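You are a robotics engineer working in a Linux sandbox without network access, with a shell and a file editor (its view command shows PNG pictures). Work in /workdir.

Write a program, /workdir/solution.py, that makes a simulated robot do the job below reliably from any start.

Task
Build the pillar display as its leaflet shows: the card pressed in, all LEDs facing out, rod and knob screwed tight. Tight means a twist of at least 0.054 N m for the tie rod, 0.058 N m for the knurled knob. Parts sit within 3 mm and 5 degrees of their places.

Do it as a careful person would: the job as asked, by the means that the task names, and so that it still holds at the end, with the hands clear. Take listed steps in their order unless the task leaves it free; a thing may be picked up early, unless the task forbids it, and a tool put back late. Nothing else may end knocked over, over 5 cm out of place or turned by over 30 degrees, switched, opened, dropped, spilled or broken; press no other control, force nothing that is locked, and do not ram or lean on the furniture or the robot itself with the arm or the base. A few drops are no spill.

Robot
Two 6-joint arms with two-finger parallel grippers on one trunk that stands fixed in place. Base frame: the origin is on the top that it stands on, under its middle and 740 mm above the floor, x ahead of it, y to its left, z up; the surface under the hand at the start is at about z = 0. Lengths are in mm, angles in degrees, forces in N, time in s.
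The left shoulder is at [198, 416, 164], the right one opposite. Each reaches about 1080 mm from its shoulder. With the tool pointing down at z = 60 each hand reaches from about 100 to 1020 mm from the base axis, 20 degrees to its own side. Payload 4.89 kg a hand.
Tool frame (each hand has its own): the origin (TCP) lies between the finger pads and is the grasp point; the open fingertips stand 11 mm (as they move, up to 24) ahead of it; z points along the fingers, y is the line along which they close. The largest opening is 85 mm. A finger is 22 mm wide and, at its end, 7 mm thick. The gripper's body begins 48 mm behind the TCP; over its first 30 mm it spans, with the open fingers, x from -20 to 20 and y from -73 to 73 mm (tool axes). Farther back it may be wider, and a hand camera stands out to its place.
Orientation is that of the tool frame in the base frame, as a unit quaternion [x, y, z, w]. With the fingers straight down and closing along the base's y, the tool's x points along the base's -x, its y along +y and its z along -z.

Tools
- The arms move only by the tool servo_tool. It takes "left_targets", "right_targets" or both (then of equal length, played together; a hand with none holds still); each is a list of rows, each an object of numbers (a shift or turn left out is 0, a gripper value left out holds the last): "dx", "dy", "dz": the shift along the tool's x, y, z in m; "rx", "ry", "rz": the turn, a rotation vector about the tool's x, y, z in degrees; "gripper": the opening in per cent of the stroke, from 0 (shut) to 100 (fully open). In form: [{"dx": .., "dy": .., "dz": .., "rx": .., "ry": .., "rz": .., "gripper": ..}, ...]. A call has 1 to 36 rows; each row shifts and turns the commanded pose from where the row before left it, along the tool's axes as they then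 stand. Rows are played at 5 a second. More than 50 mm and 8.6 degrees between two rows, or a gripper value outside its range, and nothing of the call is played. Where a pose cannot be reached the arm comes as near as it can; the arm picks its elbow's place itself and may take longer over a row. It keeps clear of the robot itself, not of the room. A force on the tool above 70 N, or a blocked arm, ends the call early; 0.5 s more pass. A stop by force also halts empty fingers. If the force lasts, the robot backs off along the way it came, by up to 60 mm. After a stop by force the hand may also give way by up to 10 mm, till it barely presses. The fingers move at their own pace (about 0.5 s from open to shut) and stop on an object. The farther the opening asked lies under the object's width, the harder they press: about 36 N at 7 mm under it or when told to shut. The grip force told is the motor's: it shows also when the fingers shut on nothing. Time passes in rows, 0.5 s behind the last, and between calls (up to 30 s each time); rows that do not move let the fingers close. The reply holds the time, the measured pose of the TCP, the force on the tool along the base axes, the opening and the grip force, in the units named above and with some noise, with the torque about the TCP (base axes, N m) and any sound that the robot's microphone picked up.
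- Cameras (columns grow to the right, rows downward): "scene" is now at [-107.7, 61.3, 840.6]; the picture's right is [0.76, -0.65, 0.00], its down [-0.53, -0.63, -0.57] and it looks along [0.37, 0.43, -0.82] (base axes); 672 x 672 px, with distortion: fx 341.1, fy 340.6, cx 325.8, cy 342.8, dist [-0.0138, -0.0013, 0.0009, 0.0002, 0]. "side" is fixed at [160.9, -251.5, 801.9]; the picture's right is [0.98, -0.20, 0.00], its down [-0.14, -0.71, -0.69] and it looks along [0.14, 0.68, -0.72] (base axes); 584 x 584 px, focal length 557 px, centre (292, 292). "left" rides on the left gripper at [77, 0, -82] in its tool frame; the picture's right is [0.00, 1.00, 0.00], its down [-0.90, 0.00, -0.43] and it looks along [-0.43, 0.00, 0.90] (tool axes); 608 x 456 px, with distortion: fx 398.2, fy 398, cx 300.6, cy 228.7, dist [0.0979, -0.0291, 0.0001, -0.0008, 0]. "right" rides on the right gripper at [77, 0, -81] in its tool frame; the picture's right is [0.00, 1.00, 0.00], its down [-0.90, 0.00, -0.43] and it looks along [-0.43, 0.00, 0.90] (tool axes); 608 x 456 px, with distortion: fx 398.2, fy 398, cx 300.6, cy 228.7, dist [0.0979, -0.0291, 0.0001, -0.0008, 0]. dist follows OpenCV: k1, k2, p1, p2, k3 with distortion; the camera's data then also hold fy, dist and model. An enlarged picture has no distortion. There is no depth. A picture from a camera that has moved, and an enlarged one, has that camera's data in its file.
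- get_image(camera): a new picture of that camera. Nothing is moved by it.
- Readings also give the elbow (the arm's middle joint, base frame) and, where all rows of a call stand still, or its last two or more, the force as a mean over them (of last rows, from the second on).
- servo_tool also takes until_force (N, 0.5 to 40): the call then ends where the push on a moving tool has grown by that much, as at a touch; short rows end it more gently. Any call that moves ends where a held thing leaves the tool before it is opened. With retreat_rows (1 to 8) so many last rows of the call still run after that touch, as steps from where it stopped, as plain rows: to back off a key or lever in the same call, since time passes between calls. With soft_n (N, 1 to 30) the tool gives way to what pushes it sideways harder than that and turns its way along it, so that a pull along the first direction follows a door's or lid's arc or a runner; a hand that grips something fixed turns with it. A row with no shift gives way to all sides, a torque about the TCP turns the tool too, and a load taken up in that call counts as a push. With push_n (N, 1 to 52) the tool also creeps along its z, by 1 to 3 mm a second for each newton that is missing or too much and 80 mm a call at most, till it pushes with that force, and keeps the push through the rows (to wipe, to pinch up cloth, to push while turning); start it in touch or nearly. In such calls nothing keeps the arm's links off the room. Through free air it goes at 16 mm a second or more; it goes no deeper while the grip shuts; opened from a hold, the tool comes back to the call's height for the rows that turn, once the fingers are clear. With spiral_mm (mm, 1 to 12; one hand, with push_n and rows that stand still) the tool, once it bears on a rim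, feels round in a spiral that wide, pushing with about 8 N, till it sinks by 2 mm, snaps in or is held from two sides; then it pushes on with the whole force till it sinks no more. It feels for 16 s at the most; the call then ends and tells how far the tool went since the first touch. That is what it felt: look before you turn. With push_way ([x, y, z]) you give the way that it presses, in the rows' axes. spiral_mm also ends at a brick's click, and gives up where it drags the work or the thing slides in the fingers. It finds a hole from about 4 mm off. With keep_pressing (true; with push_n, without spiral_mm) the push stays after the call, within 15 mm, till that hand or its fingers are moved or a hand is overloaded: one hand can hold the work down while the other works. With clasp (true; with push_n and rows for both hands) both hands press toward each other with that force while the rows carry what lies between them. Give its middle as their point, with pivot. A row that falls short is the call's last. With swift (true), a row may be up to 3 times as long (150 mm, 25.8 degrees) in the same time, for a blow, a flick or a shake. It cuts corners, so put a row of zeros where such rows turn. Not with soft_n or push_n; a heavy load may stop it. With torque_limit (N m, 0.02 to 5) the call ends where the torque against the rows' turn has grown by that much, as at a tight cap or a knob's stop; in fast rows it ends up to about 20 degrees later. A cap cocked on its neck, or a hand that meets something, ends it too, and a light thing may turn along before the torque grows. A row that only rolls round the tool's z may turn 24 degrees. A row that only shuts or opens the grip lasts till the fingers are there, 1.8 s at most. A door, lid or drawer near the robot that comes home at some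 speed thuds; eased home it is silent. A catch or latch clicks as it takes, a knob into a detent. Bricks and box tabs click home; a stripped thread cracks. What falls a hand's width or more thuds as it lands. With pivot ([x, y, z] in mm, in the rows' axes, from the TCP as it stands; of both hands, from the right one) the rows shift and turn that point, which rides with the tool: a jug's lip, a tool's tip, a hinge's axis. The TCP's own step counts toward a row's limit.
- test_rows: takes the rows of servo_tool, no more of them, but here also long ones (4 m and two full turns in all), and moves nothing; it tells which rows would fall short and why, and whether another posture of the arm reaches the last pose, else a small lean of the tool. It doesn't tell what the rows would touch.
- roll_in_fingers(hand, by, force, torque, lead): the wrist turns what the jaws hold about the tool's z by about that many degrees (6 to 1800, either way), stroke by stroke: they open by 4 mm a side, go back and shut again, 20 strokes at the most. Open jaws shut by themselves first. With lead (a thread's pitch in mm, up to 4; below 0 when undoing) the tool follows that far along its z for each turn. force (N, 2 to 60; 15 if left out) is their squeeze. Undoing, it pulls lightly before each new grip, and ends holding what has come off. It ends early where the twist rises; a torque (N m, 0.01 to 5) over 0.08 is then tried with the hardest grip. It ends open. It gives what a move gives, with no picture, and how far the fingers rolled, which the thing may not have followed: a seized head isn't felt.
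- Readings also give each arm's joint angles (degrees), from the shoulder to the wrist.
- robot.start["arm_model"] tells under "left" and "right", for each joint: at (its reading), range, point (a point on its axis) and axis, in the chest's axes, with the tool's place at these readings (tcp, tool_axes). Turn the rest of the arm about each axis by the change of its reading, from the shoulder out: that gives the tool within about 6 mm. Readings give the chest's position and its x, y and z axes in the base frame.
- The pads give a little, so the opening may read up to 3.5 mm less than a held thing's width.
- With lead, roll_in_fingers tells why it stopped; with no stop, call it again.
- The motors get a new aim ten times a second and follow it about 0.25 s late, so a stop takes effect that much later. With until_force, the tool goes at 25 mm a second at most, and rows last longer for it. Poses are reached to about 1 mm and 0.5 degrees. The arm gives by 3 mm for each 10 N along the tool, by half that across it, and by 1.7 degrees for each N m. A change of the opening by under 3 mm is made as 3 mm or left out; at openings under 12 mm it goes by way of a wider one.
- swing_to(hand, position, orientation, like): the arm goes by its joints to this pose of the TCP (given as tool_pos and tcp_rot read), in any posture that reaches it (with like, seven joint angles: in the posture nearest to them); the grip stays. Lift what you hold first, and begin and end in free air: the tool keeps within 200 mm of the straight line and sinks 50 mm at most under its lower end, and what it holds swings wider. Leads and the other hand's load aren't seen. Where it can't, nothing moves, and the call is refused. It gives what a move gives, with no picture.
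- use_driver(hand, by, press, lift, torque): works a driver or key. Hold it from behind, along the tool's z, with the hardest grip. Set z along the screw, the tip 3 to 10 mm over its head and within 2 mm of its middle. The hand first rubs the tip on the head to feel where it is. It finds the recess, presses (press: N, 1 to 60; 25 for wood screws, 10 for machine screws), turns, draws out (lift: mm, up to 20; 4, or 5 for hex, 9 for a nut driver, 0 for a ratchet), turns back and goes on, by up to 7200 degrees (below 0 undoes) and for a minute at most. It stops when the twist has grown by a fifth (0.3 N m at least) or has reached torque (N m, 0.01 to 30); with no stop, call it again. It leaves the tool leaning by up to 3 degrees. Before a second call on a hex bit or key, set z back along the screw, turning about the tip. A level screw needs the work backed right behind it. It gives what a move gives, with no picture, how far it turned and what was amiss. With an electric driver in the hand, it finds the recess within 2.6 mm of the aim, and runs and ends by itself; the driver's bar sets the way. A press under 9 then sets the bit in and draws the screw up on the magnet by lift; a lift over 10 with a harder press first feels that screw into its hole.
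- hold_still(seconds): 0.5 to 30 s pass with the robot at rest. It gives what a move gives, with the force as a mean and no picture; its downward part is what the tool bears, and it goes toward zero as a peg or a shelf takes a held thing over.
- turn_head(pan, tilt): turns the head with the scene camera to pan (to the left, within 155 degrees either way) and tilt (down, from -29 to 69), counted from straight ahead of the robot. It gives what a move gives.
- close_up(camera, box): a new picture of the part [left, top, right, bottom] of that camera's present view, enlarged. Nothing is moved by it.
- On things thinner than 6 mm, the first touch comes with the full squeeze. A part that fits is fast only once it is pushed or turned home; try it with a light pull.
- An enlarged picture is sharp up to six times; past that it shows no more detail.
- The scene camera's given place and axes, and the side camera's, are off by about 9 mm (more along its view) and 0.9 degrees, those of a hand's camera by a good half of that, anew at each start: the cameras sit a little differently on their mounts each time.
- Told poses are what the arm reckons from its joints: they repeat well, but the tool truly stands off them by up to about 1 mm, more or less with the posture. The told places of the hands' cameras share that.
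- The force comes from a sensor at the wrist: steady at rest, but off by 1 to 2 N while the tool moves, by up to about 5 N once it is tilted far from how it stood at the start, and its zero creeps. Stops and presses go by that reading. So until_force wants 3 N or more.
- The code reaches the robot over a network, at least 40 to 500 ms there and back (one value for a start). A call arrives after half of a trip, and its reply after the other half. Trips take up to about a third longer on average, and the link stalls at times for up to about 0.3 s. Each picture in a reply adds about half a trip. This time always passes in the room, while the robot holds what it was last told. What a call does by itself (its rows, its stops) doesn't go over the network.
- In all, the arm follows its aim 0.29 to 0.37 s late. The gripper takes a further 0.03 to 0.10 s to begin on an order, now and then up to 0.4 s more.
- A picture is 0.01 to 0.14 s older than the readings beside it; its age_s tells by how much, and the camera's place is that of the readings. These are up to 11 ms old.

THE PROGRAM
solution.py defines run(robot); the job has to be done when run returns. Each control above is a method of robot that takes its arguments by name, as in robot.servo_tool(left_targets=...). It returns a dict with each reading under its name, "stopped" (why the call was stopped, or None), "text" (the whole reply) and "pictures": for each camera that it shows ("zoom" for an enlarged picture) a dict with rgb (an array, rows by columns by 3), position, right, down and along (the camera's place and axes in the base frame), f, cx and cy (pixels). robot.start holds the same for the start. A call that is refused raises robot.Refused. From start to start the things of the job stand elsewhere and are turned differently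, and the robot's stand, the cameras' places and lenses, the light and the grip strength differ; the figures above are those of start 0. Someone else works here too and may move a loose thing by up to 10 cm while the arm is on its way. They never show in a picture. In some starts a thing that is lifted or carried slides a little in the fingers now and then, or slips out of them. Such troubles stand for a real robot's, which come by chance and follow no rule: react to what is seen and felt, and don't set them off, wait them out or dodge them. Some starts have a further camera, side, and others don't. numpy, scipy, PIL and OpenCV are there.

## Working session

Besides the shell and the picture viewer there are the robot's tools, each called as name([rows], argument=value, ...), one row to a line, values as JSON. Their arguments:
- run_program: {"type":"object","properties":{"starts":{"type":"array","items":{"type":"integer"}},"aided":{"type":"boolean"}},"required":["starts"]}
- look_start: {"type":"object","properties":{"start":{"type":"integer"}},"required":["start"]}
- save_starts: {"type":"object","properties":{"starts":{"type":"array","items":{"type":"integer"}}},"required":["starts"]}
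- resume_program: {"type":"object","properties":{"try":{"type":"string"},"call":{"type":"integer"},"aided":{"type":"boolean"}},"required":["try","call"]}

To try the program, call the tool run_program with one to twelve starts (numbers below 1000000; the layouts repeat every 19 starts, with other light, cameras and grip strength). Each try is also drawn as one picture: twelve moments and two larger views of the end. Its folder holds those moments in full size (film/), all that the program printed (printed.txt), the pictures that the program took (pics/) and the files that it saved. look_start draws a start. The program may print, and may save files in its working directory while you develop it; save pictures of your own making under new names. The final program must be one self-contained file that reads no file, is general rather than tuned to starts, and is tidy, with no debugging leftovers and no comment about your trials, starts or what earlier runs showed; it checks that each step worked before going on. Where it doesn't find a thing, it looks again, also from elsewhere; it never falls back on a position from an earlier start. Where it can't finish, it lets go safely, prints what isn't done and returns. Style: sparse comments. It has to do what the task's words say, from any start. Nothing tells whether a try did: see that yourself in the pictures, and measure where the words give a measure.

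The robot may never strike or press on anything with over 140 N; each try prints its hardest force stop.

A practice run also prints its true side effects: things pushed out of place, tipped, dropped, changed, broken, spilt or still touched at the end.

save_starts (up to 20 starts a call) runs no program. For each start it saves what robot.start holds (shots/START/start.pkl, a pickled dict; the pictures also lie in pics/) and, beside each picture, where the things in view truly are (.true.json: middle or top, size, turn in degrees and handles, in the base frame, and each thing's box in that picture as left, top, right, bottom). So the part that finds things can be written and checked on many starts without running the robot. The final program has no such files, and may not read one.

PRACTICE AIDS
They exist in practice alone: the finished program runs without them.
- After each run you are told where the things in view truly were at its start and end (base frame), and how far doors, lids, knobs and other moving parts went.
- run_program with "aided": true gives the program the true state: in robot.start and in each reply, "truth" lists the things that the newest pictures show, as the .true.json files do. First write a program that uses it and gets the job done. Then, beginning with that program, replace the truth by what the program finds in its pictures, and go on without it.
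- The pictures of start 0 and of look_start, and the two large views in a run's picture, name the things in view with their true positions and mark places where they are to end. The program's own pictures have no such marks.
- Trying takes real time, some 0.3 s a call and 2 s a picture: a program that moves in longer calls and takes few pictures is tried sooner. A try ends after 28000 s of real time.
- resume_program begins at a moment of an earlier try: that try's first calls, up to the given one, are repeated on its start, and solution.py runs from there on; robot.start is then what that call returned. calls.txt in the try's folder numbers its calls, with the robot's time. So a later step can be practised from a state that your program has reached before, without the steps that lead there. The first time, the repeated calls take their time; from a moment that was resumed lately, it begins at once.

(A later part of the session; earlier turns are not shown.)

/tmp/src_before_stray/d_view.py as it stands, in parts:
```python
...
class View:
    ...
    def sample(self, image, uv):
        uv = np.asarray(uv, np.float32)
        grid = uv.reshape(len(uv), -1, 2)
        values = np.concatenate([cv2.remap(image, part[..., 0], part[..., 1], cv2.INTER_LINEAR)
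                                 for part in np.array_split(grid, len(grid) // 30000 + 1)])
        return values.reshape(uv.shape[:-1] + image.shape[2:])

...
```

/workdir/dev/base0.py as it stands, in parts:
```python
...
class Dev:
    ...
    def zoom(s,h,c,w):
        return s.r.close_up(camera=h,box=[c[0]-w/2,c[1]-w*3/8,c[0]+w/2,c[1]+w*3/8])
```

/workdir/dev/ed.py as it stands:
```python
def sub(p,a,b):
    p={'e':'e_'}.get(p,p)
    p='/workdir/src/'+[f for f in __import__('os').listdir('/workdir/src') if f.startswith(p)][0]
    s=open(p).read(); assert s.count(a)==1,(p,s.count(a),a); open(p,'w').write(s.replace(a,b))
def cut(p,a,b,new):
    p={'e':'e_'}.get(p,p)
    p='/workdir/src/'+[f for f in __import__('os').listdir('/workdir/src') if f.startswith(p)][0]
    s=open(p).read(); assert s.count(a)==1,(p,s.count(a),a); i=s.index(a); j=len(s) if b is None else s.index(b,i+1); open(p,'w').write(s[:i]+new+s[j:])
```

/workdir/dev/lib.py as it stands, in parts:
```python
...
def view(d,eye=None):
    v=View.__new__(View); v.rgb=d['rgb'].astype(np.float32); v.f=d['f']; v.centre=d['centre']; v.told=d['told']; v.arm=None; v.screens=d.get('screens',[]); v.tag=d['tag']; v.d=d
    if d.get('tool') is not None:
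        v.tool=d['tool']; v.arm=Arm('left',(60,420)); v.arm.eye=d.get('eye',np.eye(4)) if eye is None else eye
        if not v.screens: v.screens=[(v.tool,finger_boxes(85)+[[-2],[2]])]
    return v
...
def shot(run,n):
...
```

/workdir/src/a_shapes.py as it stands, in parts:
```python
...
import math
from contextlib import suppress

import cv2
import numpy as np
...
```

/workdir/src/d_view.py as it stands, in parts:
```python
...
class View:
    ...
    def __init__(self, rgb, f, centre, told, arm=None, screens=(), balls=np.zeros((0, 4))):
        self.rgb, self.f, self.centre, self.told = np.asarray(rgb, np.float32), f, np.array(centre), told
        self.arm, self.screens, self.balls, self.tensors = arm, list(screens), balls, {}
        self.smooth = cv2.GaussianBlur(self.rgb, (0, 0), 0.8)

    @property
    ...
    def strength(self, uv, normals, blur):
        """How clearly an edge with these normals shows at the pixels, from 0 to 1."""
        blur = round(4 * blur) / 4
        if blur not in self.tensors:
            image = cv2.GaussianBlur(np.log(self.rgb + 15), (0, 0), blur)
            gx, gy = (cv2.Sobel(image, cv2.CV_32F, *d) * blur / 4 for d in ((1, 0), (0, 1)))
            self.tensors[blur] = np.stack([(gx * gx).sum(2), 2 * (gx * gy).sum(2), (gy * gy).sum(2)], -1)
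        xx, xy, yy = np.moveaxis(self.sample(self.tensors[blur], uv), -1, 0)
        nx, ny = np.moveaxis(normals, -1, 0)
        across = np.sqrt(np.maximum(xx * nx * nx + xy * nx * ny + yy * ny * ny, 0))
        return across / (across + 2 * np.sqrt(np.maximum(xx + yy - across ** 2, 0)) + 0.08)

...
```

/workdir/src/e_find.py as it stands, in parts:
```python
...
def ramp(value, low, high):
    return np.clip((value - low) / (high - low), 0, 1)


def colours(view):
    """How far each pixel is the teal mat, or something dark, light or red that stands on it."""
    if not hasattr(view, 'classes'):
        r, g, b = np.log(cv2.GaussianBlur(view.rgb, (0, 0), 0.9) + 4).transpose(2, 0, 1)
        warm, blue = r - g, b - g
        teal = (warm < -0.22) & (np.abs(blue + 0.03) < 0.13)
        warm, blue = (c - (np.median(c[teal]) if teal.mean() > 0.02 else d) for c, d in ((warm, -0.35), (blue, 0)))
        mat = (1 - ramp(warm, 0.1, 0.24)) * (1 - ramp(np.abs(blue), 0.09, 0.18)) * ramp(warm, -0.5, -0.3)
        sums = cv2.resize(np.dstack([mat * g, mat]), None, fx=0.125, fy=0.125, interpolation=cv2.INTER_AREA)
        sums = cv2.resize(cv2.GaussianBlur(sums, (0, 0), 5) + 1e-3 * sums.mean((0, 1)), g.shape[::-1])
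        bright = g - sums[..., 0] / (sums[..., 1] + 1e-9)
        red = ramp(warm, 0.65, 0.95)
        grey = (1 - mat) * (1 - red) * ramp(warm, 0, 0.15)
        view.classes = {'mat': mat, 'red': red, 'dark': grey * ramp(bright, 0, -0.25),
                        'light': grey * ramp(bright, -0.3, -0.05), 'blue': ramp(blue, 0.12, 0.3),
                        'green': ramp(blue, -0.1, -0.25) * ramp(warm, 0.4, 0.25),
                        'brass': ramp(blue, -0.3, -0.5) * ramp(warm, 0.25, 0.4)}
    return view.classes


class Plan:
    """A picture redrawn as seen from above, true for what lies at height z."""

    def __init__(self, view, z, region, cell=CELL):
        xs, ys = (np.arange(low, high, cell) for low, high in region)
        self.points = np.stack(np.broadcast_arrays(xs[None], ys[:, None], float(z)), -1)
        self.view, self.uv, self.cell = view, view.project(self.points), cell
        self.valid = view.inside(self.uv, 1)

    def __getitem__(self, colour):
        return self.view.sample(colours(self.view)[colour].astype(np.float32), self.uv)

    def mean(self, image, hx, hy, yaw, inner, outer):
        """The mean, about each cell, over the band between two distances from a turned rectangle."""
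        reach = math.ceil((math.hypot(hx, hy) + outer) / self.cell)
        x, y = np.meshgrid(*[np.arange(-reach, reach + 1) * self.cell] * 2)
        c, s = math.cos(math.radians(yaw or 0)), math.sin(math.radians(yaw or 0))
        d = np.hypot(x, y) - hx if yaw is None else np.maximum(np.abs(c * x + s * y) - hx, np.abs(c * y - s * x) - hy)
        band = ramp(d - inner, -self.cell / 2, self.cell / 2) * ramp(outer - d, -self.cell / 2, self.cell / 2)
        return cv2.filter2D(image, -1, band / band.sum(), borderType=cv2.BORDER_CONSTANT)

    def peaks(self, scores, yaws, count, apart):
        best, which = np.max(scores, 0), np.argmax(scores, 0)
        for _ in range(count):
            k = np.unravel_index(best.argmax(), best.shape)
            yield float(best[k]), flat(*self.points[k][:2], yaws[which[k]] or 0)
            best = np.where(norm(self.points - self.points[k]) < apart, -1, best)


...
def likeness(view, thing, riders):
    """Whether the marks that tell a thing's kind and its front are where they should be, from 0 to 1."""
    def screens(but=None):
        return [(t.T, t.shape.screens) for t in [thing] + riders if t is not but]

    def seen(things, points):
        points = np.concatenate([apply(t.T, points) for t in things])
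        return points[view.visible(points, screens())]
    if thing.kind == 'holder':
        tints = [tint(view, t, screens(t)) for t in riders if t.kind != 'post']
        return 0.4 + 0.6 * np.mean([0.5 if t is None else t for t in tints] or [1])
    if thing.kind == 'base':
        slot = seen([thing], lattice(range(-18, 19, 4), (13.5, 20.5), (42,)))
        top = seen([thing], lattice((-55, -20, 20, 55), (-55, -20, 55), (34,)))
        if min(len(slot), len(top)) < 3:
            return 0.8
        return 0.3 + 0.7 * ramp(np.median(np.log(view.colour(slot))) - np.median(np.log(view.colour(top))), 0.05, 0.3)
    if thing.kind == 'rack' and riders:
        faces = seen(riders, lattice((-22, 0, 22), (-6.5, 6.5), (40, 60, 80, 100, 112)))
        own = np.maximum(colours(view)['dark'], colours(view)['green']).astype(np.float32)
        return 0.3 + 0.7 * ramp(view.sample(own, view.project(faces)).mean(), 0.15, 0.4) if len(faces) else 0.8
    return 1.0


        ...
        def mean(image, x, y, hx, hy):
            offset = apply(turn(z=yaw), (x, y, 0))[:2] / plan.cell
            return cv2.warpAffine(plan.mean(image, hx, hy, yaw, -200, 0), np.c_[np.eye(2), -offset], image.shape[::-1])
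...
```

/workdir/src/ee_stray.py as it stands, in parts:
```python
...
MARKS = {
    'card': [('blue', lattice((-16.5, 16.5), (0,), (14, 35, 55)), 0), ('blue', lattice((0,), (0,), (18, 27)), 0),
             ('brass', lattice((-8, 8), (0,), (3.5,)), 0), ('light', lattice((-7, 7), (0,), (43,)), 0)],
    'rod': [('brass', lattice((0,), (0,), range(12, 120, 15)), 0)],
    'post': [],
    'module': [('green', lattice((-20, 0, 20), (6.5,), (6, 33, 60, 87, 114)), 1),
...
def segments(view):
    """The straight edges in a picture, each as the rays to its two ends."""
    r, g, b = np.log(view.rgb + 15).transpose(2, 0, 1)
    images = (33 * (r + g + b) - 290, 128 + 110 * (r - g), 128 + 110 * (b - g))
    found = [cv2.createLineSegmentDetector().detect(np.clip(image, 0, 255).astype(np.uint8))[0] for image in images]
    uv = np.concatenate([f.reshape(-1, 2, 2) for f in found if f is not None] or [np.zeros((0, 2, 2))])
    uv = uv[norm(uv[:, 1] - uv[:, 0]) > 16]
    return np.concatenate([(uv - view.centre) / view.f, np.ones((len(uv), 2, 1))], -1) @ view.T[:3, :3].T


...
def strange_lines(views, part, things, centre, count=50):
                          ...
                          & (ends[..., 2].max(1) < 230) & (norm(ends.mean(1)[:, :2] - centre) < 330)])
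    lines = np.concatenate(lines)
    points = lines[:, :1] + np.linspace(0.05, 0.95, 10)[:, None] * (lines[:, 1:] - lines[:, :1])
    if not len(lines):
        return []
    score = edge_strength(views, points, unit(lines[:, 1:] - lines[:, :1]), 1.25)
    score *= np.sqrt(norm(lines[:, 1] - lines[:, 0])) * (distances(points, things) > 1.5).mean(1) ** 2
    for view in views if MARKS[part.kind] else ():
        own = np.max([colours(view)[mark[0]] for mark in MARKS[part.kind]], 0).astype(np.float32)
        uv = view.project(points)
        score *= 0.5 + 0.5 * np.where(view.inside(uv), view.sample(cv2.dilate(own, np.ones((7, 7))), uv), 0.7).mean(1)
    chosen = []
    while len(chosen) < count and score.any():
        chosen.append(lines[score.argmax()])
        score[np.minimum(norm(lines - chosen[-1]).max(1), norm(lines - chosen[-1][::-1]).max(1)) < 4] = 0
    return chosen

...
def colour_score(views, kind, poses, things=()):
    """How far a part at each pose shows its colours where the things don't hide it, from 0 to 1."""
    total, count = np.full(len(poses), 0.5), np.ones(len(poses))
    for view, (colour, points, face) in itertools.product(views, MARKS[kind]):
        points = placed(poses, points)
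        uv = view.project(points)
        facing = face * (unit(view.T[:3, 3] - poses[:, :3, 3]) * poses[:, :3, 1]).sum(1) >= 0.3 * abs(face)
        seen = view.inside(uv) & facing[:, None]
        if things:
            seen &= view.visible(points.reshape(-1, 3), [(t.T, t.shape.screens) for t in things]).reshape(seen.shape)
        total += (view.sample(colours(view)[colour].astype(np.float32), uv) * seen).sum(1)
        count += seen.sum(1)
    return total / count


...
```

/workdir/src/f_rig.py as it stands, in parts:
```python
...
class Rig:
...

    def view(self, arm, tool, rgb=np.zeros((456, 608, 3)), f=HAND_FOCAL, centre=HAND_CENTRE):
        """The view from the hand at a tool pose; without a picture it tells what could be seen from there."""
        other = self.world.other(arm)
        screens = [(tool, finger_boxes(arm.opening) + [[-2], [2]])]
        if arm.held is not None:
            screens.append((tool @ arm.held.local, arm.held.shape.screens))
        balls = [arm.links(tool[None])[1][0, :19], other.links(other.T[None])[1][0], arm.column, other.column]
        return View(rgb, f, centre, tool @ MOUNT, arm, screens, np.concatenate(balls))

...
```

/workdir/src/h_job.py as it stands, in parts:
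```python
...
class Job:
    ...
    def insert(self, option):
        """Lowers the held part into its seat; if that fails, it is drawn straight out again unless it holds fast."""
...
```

```bash
cd /workdir && cp -r src /workdir/dev/src_040 && python3 - <<'EOF'
import sys; sys.path.insert(0,'dev')
from ed import *
sub('a','from contextlib import suppress\n','from contextlib import suppress\nfrom functools import lru_cache\n')
sub('d','''        self.rgb, self.f, self.centre, self.told = np.asarray(rgb, np.float32), f, np.array(centre), told
        self.arm, self.screens, self.balls, self.tensors = arm, list(screens), balls, {}
        self.smooth = cv2.GaussianBlur(self.rgb, (0, 0), 0.8)
''','''        self.rgb, self.f, self.centre, self.told = np.asarray(rgb, np.uint8), f, np.array(centre), told
        self.arm, self.screens, self.balls = arm, list(screens), balls

    @property
    @lru_cache(8)
    def smooth(self):
        return cv2.GaussianBlur(np.float32(self.rgb), (0, 0), 0.8)

    @lru_cache(12)
    def tensor(self, blur):
        image = cv2.GaussianBlur(np.log(np.float32(self.rgb) + 15), (0, 0), blur)
        gx, gy = (cv2.Sobel(image, cv2.CV_32F, *d) * blur / 4 for d in ((1, 0), (0, 1)))
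        return np.stack([(gx * gx).sum(2), 2 * (gx * gy).sum(2), (gy * gy).sum(2)], -1)
''')
cut('d','        blur = round(4 * blur) / 4\n','        nx, ny =','''        xx, xy, yy = np.moveaxis(self.sample(self.tensor(round(4 * blur) / 4), uv), -1, 0)
''')
cut('e','def colours(view):','class Plan:','''@lru_cache(8)
def colours(view):
    """How far each pixel is the teal mat, or something of another colour that stands on it."""
    r, g, b = np.log(cv2.GaussianBlur(np.float32(view.rgb), (0, 0), 0.9) + 4).transpose(2, 0, 1)
    warm, blue = r - g, b - g
    teal = (warm < -0.22) & (np.abs(blue + 0.03) < 0.13)
    warm, blue = (c - (np.median(c[teal]) if teal.mean() > 0.02 else d) for c, d in ((warm, -0.35), (blue, 0)))
    mat = (1 - ramp(warm, 0.1, 0.24)) * (1 - ramp(np.abs(blue), 0.09, 0.18)) * ramp(warm, -0.5, -0.3)
    sums = cv2.resize(np.dstack([mat * g, mat]), None, fx=0.125, fy=0.125, interpolation=cv2.INTER_AREA)
    sums = cv2.resize(cv2.GaussianBlur(sums, (0, 0), 5) + 1e-3 * sums.mean((0, 1)), g.shape[::-1])
    bright = g - sums[..., 0] / (sums[..., 1] + 1e-9)
    red = ramp(warm, 0.65, 0.95)
    grey = (1 - mat) * (1 - red) * ramp(warm, 0, 0.15)
    found = {'mat': mat, 'red': red, 'dark': grey * ramp(bright, 0, -0.25), 'light': grey * ramp(bright, -0.3, -0.05),
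             'blue': ramp(blue, 0.12, 0.3), 'green': ramp(blue, -0.1, -0.25) * ramp(warm, 0.4, 0.25),
             'brass': ramp(blue, -0.3, -0.5) * ramp(warm, 0.25, 0.4)}
    return {name: np.float32(image) for name, image in found.items()}


''')
sub('e',"colours(self.view)[colour].astype(np.float32)","colours(self.view)[colour]")
sub('e',"np.maximum(colours(view)['dark'], colours(view)['green']).astype(np.float32)","np.maximum(colours(view)['dark'], colours(view)['green'])")
sub('ee',"np.log(view.rgb + 15)","np.log(np.float32(view.rgb) + 15)")
sub('ee',"for mark in MARKS[part.kind]], 0).astype(np.float32)","for mark in MARKS[part.kind]], 0)")
sub('ee',"colours(view)[colour].astype(np.float32)","colours(view)[colour]")
sub('f',"rgb=np.zeros((456, 608, 3))","rgb=np.zeros((456, 608, 3), np.uint8)")
EOF
grep -n "\.rgb" src/*.py dev/notes.py | grep -v shape; python3 - <<'EOF'
import sys; sys.path.insert(0,'/workdir/dev')
from lib import *
v,th,ch,d=shot('040_start71',20); print(v.rgb.shape)
import time; t=time.time(); colours(v); print(time.time()-t); t=time.time(); v.smooth; v.tensor(1.0); print(time.time()-t)
EOF
cat dev/resc3.py; sed -n 1,200p runs/040_start71/log.txt | cut -c1-150 | head -120
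```

```text
src/d_view.py:13:        self.rgb, self.f, self.centre, self.told = np.asarray(rgb, np.uint8), f, np.array(centre), told
src/d_view.py:19:        return cv2.GaussianBlur(np.float32(self.rgb), (0, 0), 0.8)
src/d_view.py:23:        image = cv2.GaussianBlur(np.log(np.float32(self.rgb) + 15), (0, 0), blur)
src/e_find.py:19:    r, g, b = np.log(cv2.GaussianBlur(np.float32(view.rgb), (0, 0), 0.9) + 4).transpose(2, 0, 1)
src/ee_stray.py:33:    r, g, b = np.log(np.float32(view.rgb) + 15).transpose(2, 0, 1)
dev/notes.py:11:        im=np.clip(v.rgb*1.5,0,255).astype(np.uint8)
dev/notes.py:21:        pickle.dump(dict(rgb=v.rgb.astype(np.uint8),f=v.f,centre=v.centre,told=v.told,eye=None if v.arm is None else v.arm.eye,screens=v.screens,balls=v.balls,ends=job.sight.ends,
dev/notes.py:23:            chosen=[] if match is None else [th.index(t) for t in match.things if t in th],frame=None if match is None else match.frame,truth=NOTES.get('truth'),extra=extra or NOTES.get('extra'),pose=pose,more=[dict(rgb=w.rgb.astype(np.uint8),f=w.f,centre=w.centre,T=w.T,screens=w.screens,balls=w.balls) for w in more or []]),open(name+'.pkl','wb'))
(454, 608, 3)
0.017408132553100586
0.023838043212890625
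from resc import *
exec(open('/workdir/dev/resc2.py').read().split('rng=')[0])
def case(run):
    f=sorted(glob.glob(f'/workdir/runs/{run}*/dbg/*near*.pkl'))[-1]; n=int(f.split('/')[-1][:3]); kind=f.split('_')[-1][:-4]
    s=int(run.split('start')[1])%19; w,th=setup(s); _,things,_,d=shot(run,n); w.things=things; th={t.kind:t for t in things if t.kind in TOPS}
    part=Thing(kind,d['pose']); part.views=[1]; w.things.append(part)
    st=[t for t in stock(th['holder'],th['rack']) if t.kind==kind]; part.home=st[0].home if st else (None,np.eye(4))
    if part.shape.rounds: part.local = part.T @ turn(z=math.degrees(math.atan2(-part.T[2, 0], part.T[2, 1])))
    p=Planner(w); job=Job.__new__(Job); job.planner=p; job.sight=S(w,th,p); job.base=th['base']; t0=time.time()
    o=job.detour(part)
    picks=[int((p.rate(a,[[part.drawn(g.G,h) for h in (0,25,32)] for g in ch],min(ch[0].width+18,85),[part])<np.inf).sum()) for ac in (0,1) for a in w.arms for ch in [slanted_grasps(kind,ac)]]
    print(run,kind,picks,'NONE' if o is None else (o.parent.kind if o.parent else 'stand' if o.seat[2,2]>.5 else 'lay',o.arm.name,o.grasp.width,round(o.cost)),f'{time.time()-t0:.0f}s',flush=True)
for r in sys.argv[1:]: case(r)
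63 survey 10 [  690.   657. -1350.] base 0.41 holder 0.42 rack 0.41 cap 0.00 knob 1.14
72 locate holder [ 378. -452.] 0.46 #1
76 locate holder [ 448. -382.] 0.47 #2
80 locate holder [ 308. -522.] 0.62 #3
86 locate holder [ 480 -350] 0.62 #4
92 locate holder [ 480 -600] 0.62 #5
98 locate holder [ 200 -350] 0.62 #6
104 locate holder [ 200 -600] 0.62 #7
113 locate holder [ 480 -100] 0.62 #8
127 locate holder [ 200 -100] 0.62 #9
130 locate holder [480 150] 0.62 #10
150 locate holder [200 150] 0.97 #11
156 locate base [552. 178.] 0.36 #12
160 locate base [622. 248.] 0.36 #13
166 locate base [482. 108.] 0.41 #14
170 locate base [480 150] 0.42 #15
177 locate base [480 400] 0.55 #16
185 locate base [ 480 -100] 0.55 #17
192 locate base [200 150] 1.18 #18
202 locate rack [ 518. -633.] 0.61 #19
206 locate rack [ 588. -563.] 0.61 #20
214 locate rack [ 448. -703.] 0.61 #21
218 locate rack [ 480 -600] 0.61 #22
225 locate rack [ 480 -350] 0.61 #23
235 locate rack [ 200 -600] 0.74 #24
242 locate rack [ 200 -350] 0.74 #25
249 locate rack [ 480 -100] 0.74 #26
264 locate rack [ 200 -100] 1.17 #27
264 leaflet [481.  21. -96.]
274 cal base n=194 s=0.53 [-1.15  0.9   6.03  0.47 -0.82  0.54] #28
278 cal base n=193 s=0.78 [-3.11 -0.92  9.5  -0.74 -0.29  0.5 ] #29
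283 cal base n=189 s=0.40 [-4.34 -3.65  1.76  0.03 -2.14  0.5 ] #30
287 cal base n=191 s=0.76 [-9.04 -3.14  8.29  0.14 -0.31  0.52] #31
292 cal base n=197 s=0.52 [-2.6  -4.86  6.26  1.38 -0.61  0.33] #32
308 locate base [221.  61.] 1.13 #33
308 trouble the left camera could not be set up
325 cal base n=194 s=0.55 [-0.03  0.32  6.15  0.5  -0.95  0.91] #34
329 cal base n=194 s=0.86 [-1.78 -1.35  9.92 -0.36 -0.36  0.78] #35
333 cal base n=189 s=0.44 [-3.88 -3.51  3.25  0.87 -2.06  1.2 ] #36
337 cal base n=190 s=0.87 [-7.88 -3.66  7.95  0.14 -0.29  0.83] #37
342 cal base n=197 s=0.52 [-1.32 -5.34  6.46  1.41 -0.65  0.66] #38
352 locate base [221.  62.] 1.20 #39
352 trouble the left camera could not be set up
369 cal base n=194 s=0.77 [-1.62  0.14  9.02 -0.18 -0.02  0.66] #40
373 cal base n=193 s=0.88 [-2.28 -1.28  9.74 -0.41 -0.27  0.68] #41
378 cal base n=189 s=0.49 [-8.33 -4.24  6.63 -0.6   1.22  0.6 ] #42
382 cal base n=189 s=0.83 [-8.38 -3.58  8.17  0.2  -0.18  0.7 ] #43
387 cal base n=196 s=0.52 [-1.76 -5.33  6.2   1.33 -0.57  0.53] #44
387 eye left 3 [-4.31 -0.32  9.41  0.17  0.28 -0.05 -3.38 -3.23  0.01  0.75] 0.17
394 look rack n=73 s=0.90 [ 2.08 -2.29  0.95  0.    0.    0.06] #45
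394 orient rack 0 0.64 0.66
394 orient rack 180 0.45 0.39
401 look holder n=83 s=0.95 [-5.16 -2.24  0.72  0.    0.    0.61] #46
401 orient holder 0 0.66 0.66
401 orient holder 180 0.50 0.20
401 leaflet [476.  20. -96.]
401 room [0. 0.] [0. 0.]
401 choose card left 2.7 base [ 0. 17. 36.] 7 22
410 look holder n=50 s=0.93 [-0.44  0.27 -0.04  0.    0.    0.02] #47
416 pin card 0.00 [ 1.47  1.21 -0.16  0.51 -0.01  0.12] TRUE [-1.3 -1.1  0.7] tilt 1 n=134 s=0.81 [ 1.47  1.   -0.16  0.51 -0.01  0.12] #48
424 seize card False 7.2 [ 0.57  0.35  0.31 -0.29 -0.16 -0.21] [-0.1  -0.54 -0.41]
426 hand card 1 [-0.61 -0.01  0.43 -0.    0.46 -0.  ] TRUE [-0.6 -0.6 -0.2] tilt 0 n=87 s=0.00 [0. 0. 0. 0. 0. 0.] #49
433 look base n=210 s=0.90 [ 0.28 -0.45  0.87  0.    0.   -0.02] #50
433 orient base 0 0.91 0.91
433 orient base 90 0.76 0.23
433 orient base 180 0.74 0.22
433 orient base 270 0.75 0.22
433 hand card 1 [-1.15 -0.01 -2.47 -0.    1.51  0.  ] TRUE [-0.4 -0.3 -0.5] tilt 1 n=88 s=0.00 [0. 0. 0. 0. 0. 0.] #51
437 hand card 2 [-0.99 -0.01 -2.47 -0.    1.38  0.  ] TRUE [-0.4 -0.3 -0.9] tilt 1 n=88 s=0.00 [0. 0. 0. 0. 0. 0.] #52
444 over card [0 0] [ 0.34  0.97 11.41  0.16 -0.04  0.09]
447 touch card True [ 0.65  0.58  1.22 -0.18  0.05 -0.43] [ 1.8 -1.1 -5. ] TRUE [ 38.7 -21.8  81.9] tilt 1
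447 there base n=127 s=0.79 [ 0.49  0.3   0.07 -0.05 -0.14  0.03] #53
450 card 15 0.2 snap [ 1.2 -0.3  0.3]
453 card -0.7 [ 1.5 -0.6 -0.5]
457 choose rod left 0.4 base [ 0.  0. 26.] 12 0
465 look holder n=82 s=0.95 [0.08 0.53 1.09 0.   0.   0.3 ] #54
471 pin rod 0.00 [ 0.92  0.22 -0.03  1.9  -1.89 -0.  ] TRUE [ 0.1  0.2 -0.5] tilt 3 n=108 s=0.85 [-0.04 -0.09 -0.01 -0.05  0.02  0.  ] #55
480 seize rod False 12.1 [-0.35 -0.33  0.58  0.1   0.27  0.1 ] [-0.23 -0.37  0.46]
482 hand rod 1 [ 0.9   0.89  0.35  0.44 -0.44 -0.  ] TRUE [-0.2 -0.2 -1.6] tilt 3 n=82 s=0.00 [0. 0. 0. 0. 0. 0.] #56
490 look base n=257 s=0.84 [-0.08  0.06 -0.16  0.    0.    0.11] #57
490 hand rod 1 [-0.06 -0.06  0.02 -0.01  0.01  0.  ] TRUE [-0.1 -0.4 -1.7] tilt 0 n=82 s=0.00 [0. 0. 0. 0. 0. 0.] #58
497 over rod [0 0] [ 0.22 -0.68 12.13 -0.15  0.04  0.13]
500 touch rod True [-0.05  0.77  7.43  0.17 -0.08  0.13] [ 0.7 -0.7  1.2] TRUE [ 16.  -16.7  36.7] tilt 0
500 there base n=179 s=0.77 [ 0.2   0.24  0.74 -0.09 -0.01 -0.08] #59
506 turned 7.0 [ 6.55  1.02 -0.45]
509 pull -2.72 3.07
578 roll None 900.0 [218.3  65.2 146.7] None -2.6562074193000575
638 roll None 900.0 [218.5  65.  143.2] None -2.6406179459263885
671 roll the twist at the wrist rose to the torque asked for 199.0 [218.3  64.8 142.4] None -0.034770211504384176
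683 roll the twist at the wrist rose to the torque asked for 0.0 [218.3  64.8 142.4] None -0.0712884217139885
685 choose post left 2.5 base [-38.  38.  14.] 15 15
692 look holder n=54 s=0.93 [-0.02 -0.1  -0.43  0.    0.    0.01] #60
697 pin post 0.00 [-0.3   0.76  0.29  0.12  0.21  0.02] TRUE [ 0.3 -0.   0.6] tilt 0 n=133 s=0.96 [-0.21  0.7   0.29  0.12  0.21  0.02] #61
705 seize post False 15.1 [-0.08 -0.92 -0.06 -0.28 -0.12 -0.27] [ 1.38 -0.06  0.15]
707 hand post 1 [ 0.37  0.    0.56  0.   -0.02 -0.  ] TRUE [ 0.   0.3 -0.3] tilt 0 n=119 s=0.00 [0. 0. 0. 0. 0. 0.] #62
715 look base n=479 s=0.69 [ 0.63  0.88  1.02  0.    0.   -0.08] #63
715 hand post 1 [-0.09 -0.   -0.28 -0.    0.11  0.  ] TRUE [-0.2  0.8  0.1] tilt 0 n=118 s=0.00 [0. 0. 0. 0. 0. 0.] #64
722 over post [0 0] [ 0.41  0.19 24.9   0.04 -0.09  0.08]
725 touch post True [ 0.42  0.09 -0.7   0.04 -0.09  0.08] [0.  0.4 1. ] TRUE [-0.9 23.6 56.2] tilt 0
725 there base n=394 s=0.71 [-0.1  -0.47 -0.3  -0.15  0.12 -0.02] #65
729 seated post TRUE [-0.8  0.5 -0.5] tilt 0 n=134 s=0.91 [ 0.3   0.29 -0.17  0.05  0.44  0.09] #66
729 choose post left 1.4 base [ 38. -38.  14.] 15 15
736 look holder n=62 s=0.94 [0.04 0.15 1.16 0.   0.   0.  ] #67
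741 pin post 0.00 [-0.33  0.32 -0.23  0.12  0.14 -0.05] TRUE [-0.1  0.2 -0.4] tilt 0 n=134 s=0.93 [-0.27  0.27 -0.23  0.12  0.14 -0.05] #68
749 seize post False 15.1 [-0.04  0.23 -0.34  0.14  0.03  0.1 ] [ 1.48 -0.24  0.07]
752 hand post 1 [ 0.2  -0.01  0.03 -0.    0.03  0.  ] TRUE [-0.1 -0.5 -0.6] tilt 0 n=118 s=0.00 [0. 0. 0. 0. 0. 0.] #69
758 look base n=489 s=0.74 [-0.95 -0.83 -0.25  0.    0.    0.1 ] #70
758 hand post 1 [ 0.89  0.01 -2.56 -0.   -0.32 -0.  ] TRUE [-0.7 -0.2 -1. ] tilt 1 n=118 s=0.00 [0. 0. 0. 0. 0. 0.] #71
762 hand post 2 [ 0.95  0.01 -2.7  -0.   -0.31 -0.  ] TRUE [-0.7  0.1 -0.8] tilt 1 n=118 s=0.00 [0. 0. 0. 0. 0. 0.] #72
770 over post [0 0] [ 0.17  0.08 25.11  0.02 -0.14  0.  ]
772 touch post True [ 0.29 -0.2   1.01 -0.06 -0.06  0.01] [ 1.2 -0.1  0.5] TRUE [ -0.7 -22.   98.7] tilt 1
772 there base n=384 s=0.72 [-0.24 -0.55  1.53  0.04  0.14 -0.12] #73
777 seated post TRUE [-0.5  0.   0.7] tilt 0 n=134 s=0.96 [ 0.39 -0.21  1.07  0.08  0.25  0.2 ] #74
777 choose post left 1.4 base [38. 38. 14.] 15 15
785 look holder n=93 s=0.96 [-0.03 -0.16 -0.17  0.    0.   -0.02] #75
790 pin post 0.00 [ 0.28  0.19  0.22 -0.45  0.1   0.02] TRUE [ 0.  -0.4  0.5] tilt 0 n=134 s=0.93 [ 0.32  0.38  0.22 -0.45  0.1   0.02] #76
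798 seize post False 15.1 [-0.56  0.05  0.14  0.06 -0.05 -0.14] [0.17 0.13 0.66]
800 hand post 1 [ 0.    0.46 -0.98  0.23 -0.   -0.  ] TRUE [-0.2 -0.1 -0.6] tilt 0 n=117 s=0.00 [0. 0. 0. 0. 0. 0.] #77
808 look base n=617 s=0.68 [ 0.81 -0.08  1.74  0.    0.    0.01] #78
808 hand post 1 [-0.    0.09 -0.16 -0.01 -0.    0.  ] TRUE [-0.5 -0.5 -0.9] tilt 0 n=118 s=0.00 [0. 0. 0. 0. 0. 0.] #79
```

```bash
cd /workdir && ls runs/040_start71/pics | head -30; cat dev/mont.py; python3 - <<'EOF'
import sys; sys.path.insert(0,'/workdir/dev')
from lib import *
import glob
fs=sorted(glob.glob('/workdir/runs/040_start71/pics/*zoom.png'))[:10]
ims=[cv2.resize(np.array(Image.open(f).convert('RGB')),(456,400)) for f in fs]
rows=[np.hstack((ims+[ims[0]*0]*2)[i:i+4]) for i in (0,4,8)]
Image.fromarray(np.vstack(rows)).save('/tmp/a.png')
EOF
```

```text
000_left.json
000_left.png
000_right.json
000_right.png
000_scene.json
000_scene.png
000_side.json
000_side.png
002_zoom.json
002_zoom.png
004_zoom.json
004_zoom.png
007_zoom.json
007_zoom.png
010_zoom.json
010_zoom.png
013_zoom.json
013_zoom.png
016_zoom.json
016_zoom.png
019_zoom.json
019_zoom.png
022_zoom.json
022_zoom.png
025_zoom.json
025_zoom.png
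028_zoom.json
028_zoom.png
031_zoom.json
031_zoom.png
import sys
from PIL import Image, ImageDraw
import os
def mont(files,out,cols=2,scale=1.0,rot=False,label=True):
    ims=[Image.open(f).convert('RGB') if isinstance(f,str) else f for f in files]
    if rot: ims=[i.rotate(180) for i in ims]
    w=int(max(i.width for i in ims)*scale);h=int(max(i.height for i in ims)*scale)
    W=Image.new('RGB',(w*cols,h*((len(ims)+cols-1)//cols)))
    for j,im in enumerate(ims):
        im=im.resize((int(im.width*scale),int(im.height*scale)),Image.LANCZOS)
        if label and isinstance(files[j],str): ImageDraw.Draw(im).text((3,3),os.path.basename(files[j]),fill=(255,255,0))
        W.paste(im,((j%cols)*w,(j//cols)*h))
    W.save(out)
if __name__=='__main__':
    a=sys.argv[1:]
    mont(a[4:],a[0],int(a[1]),float(a[2]),a[3]=='r')
```

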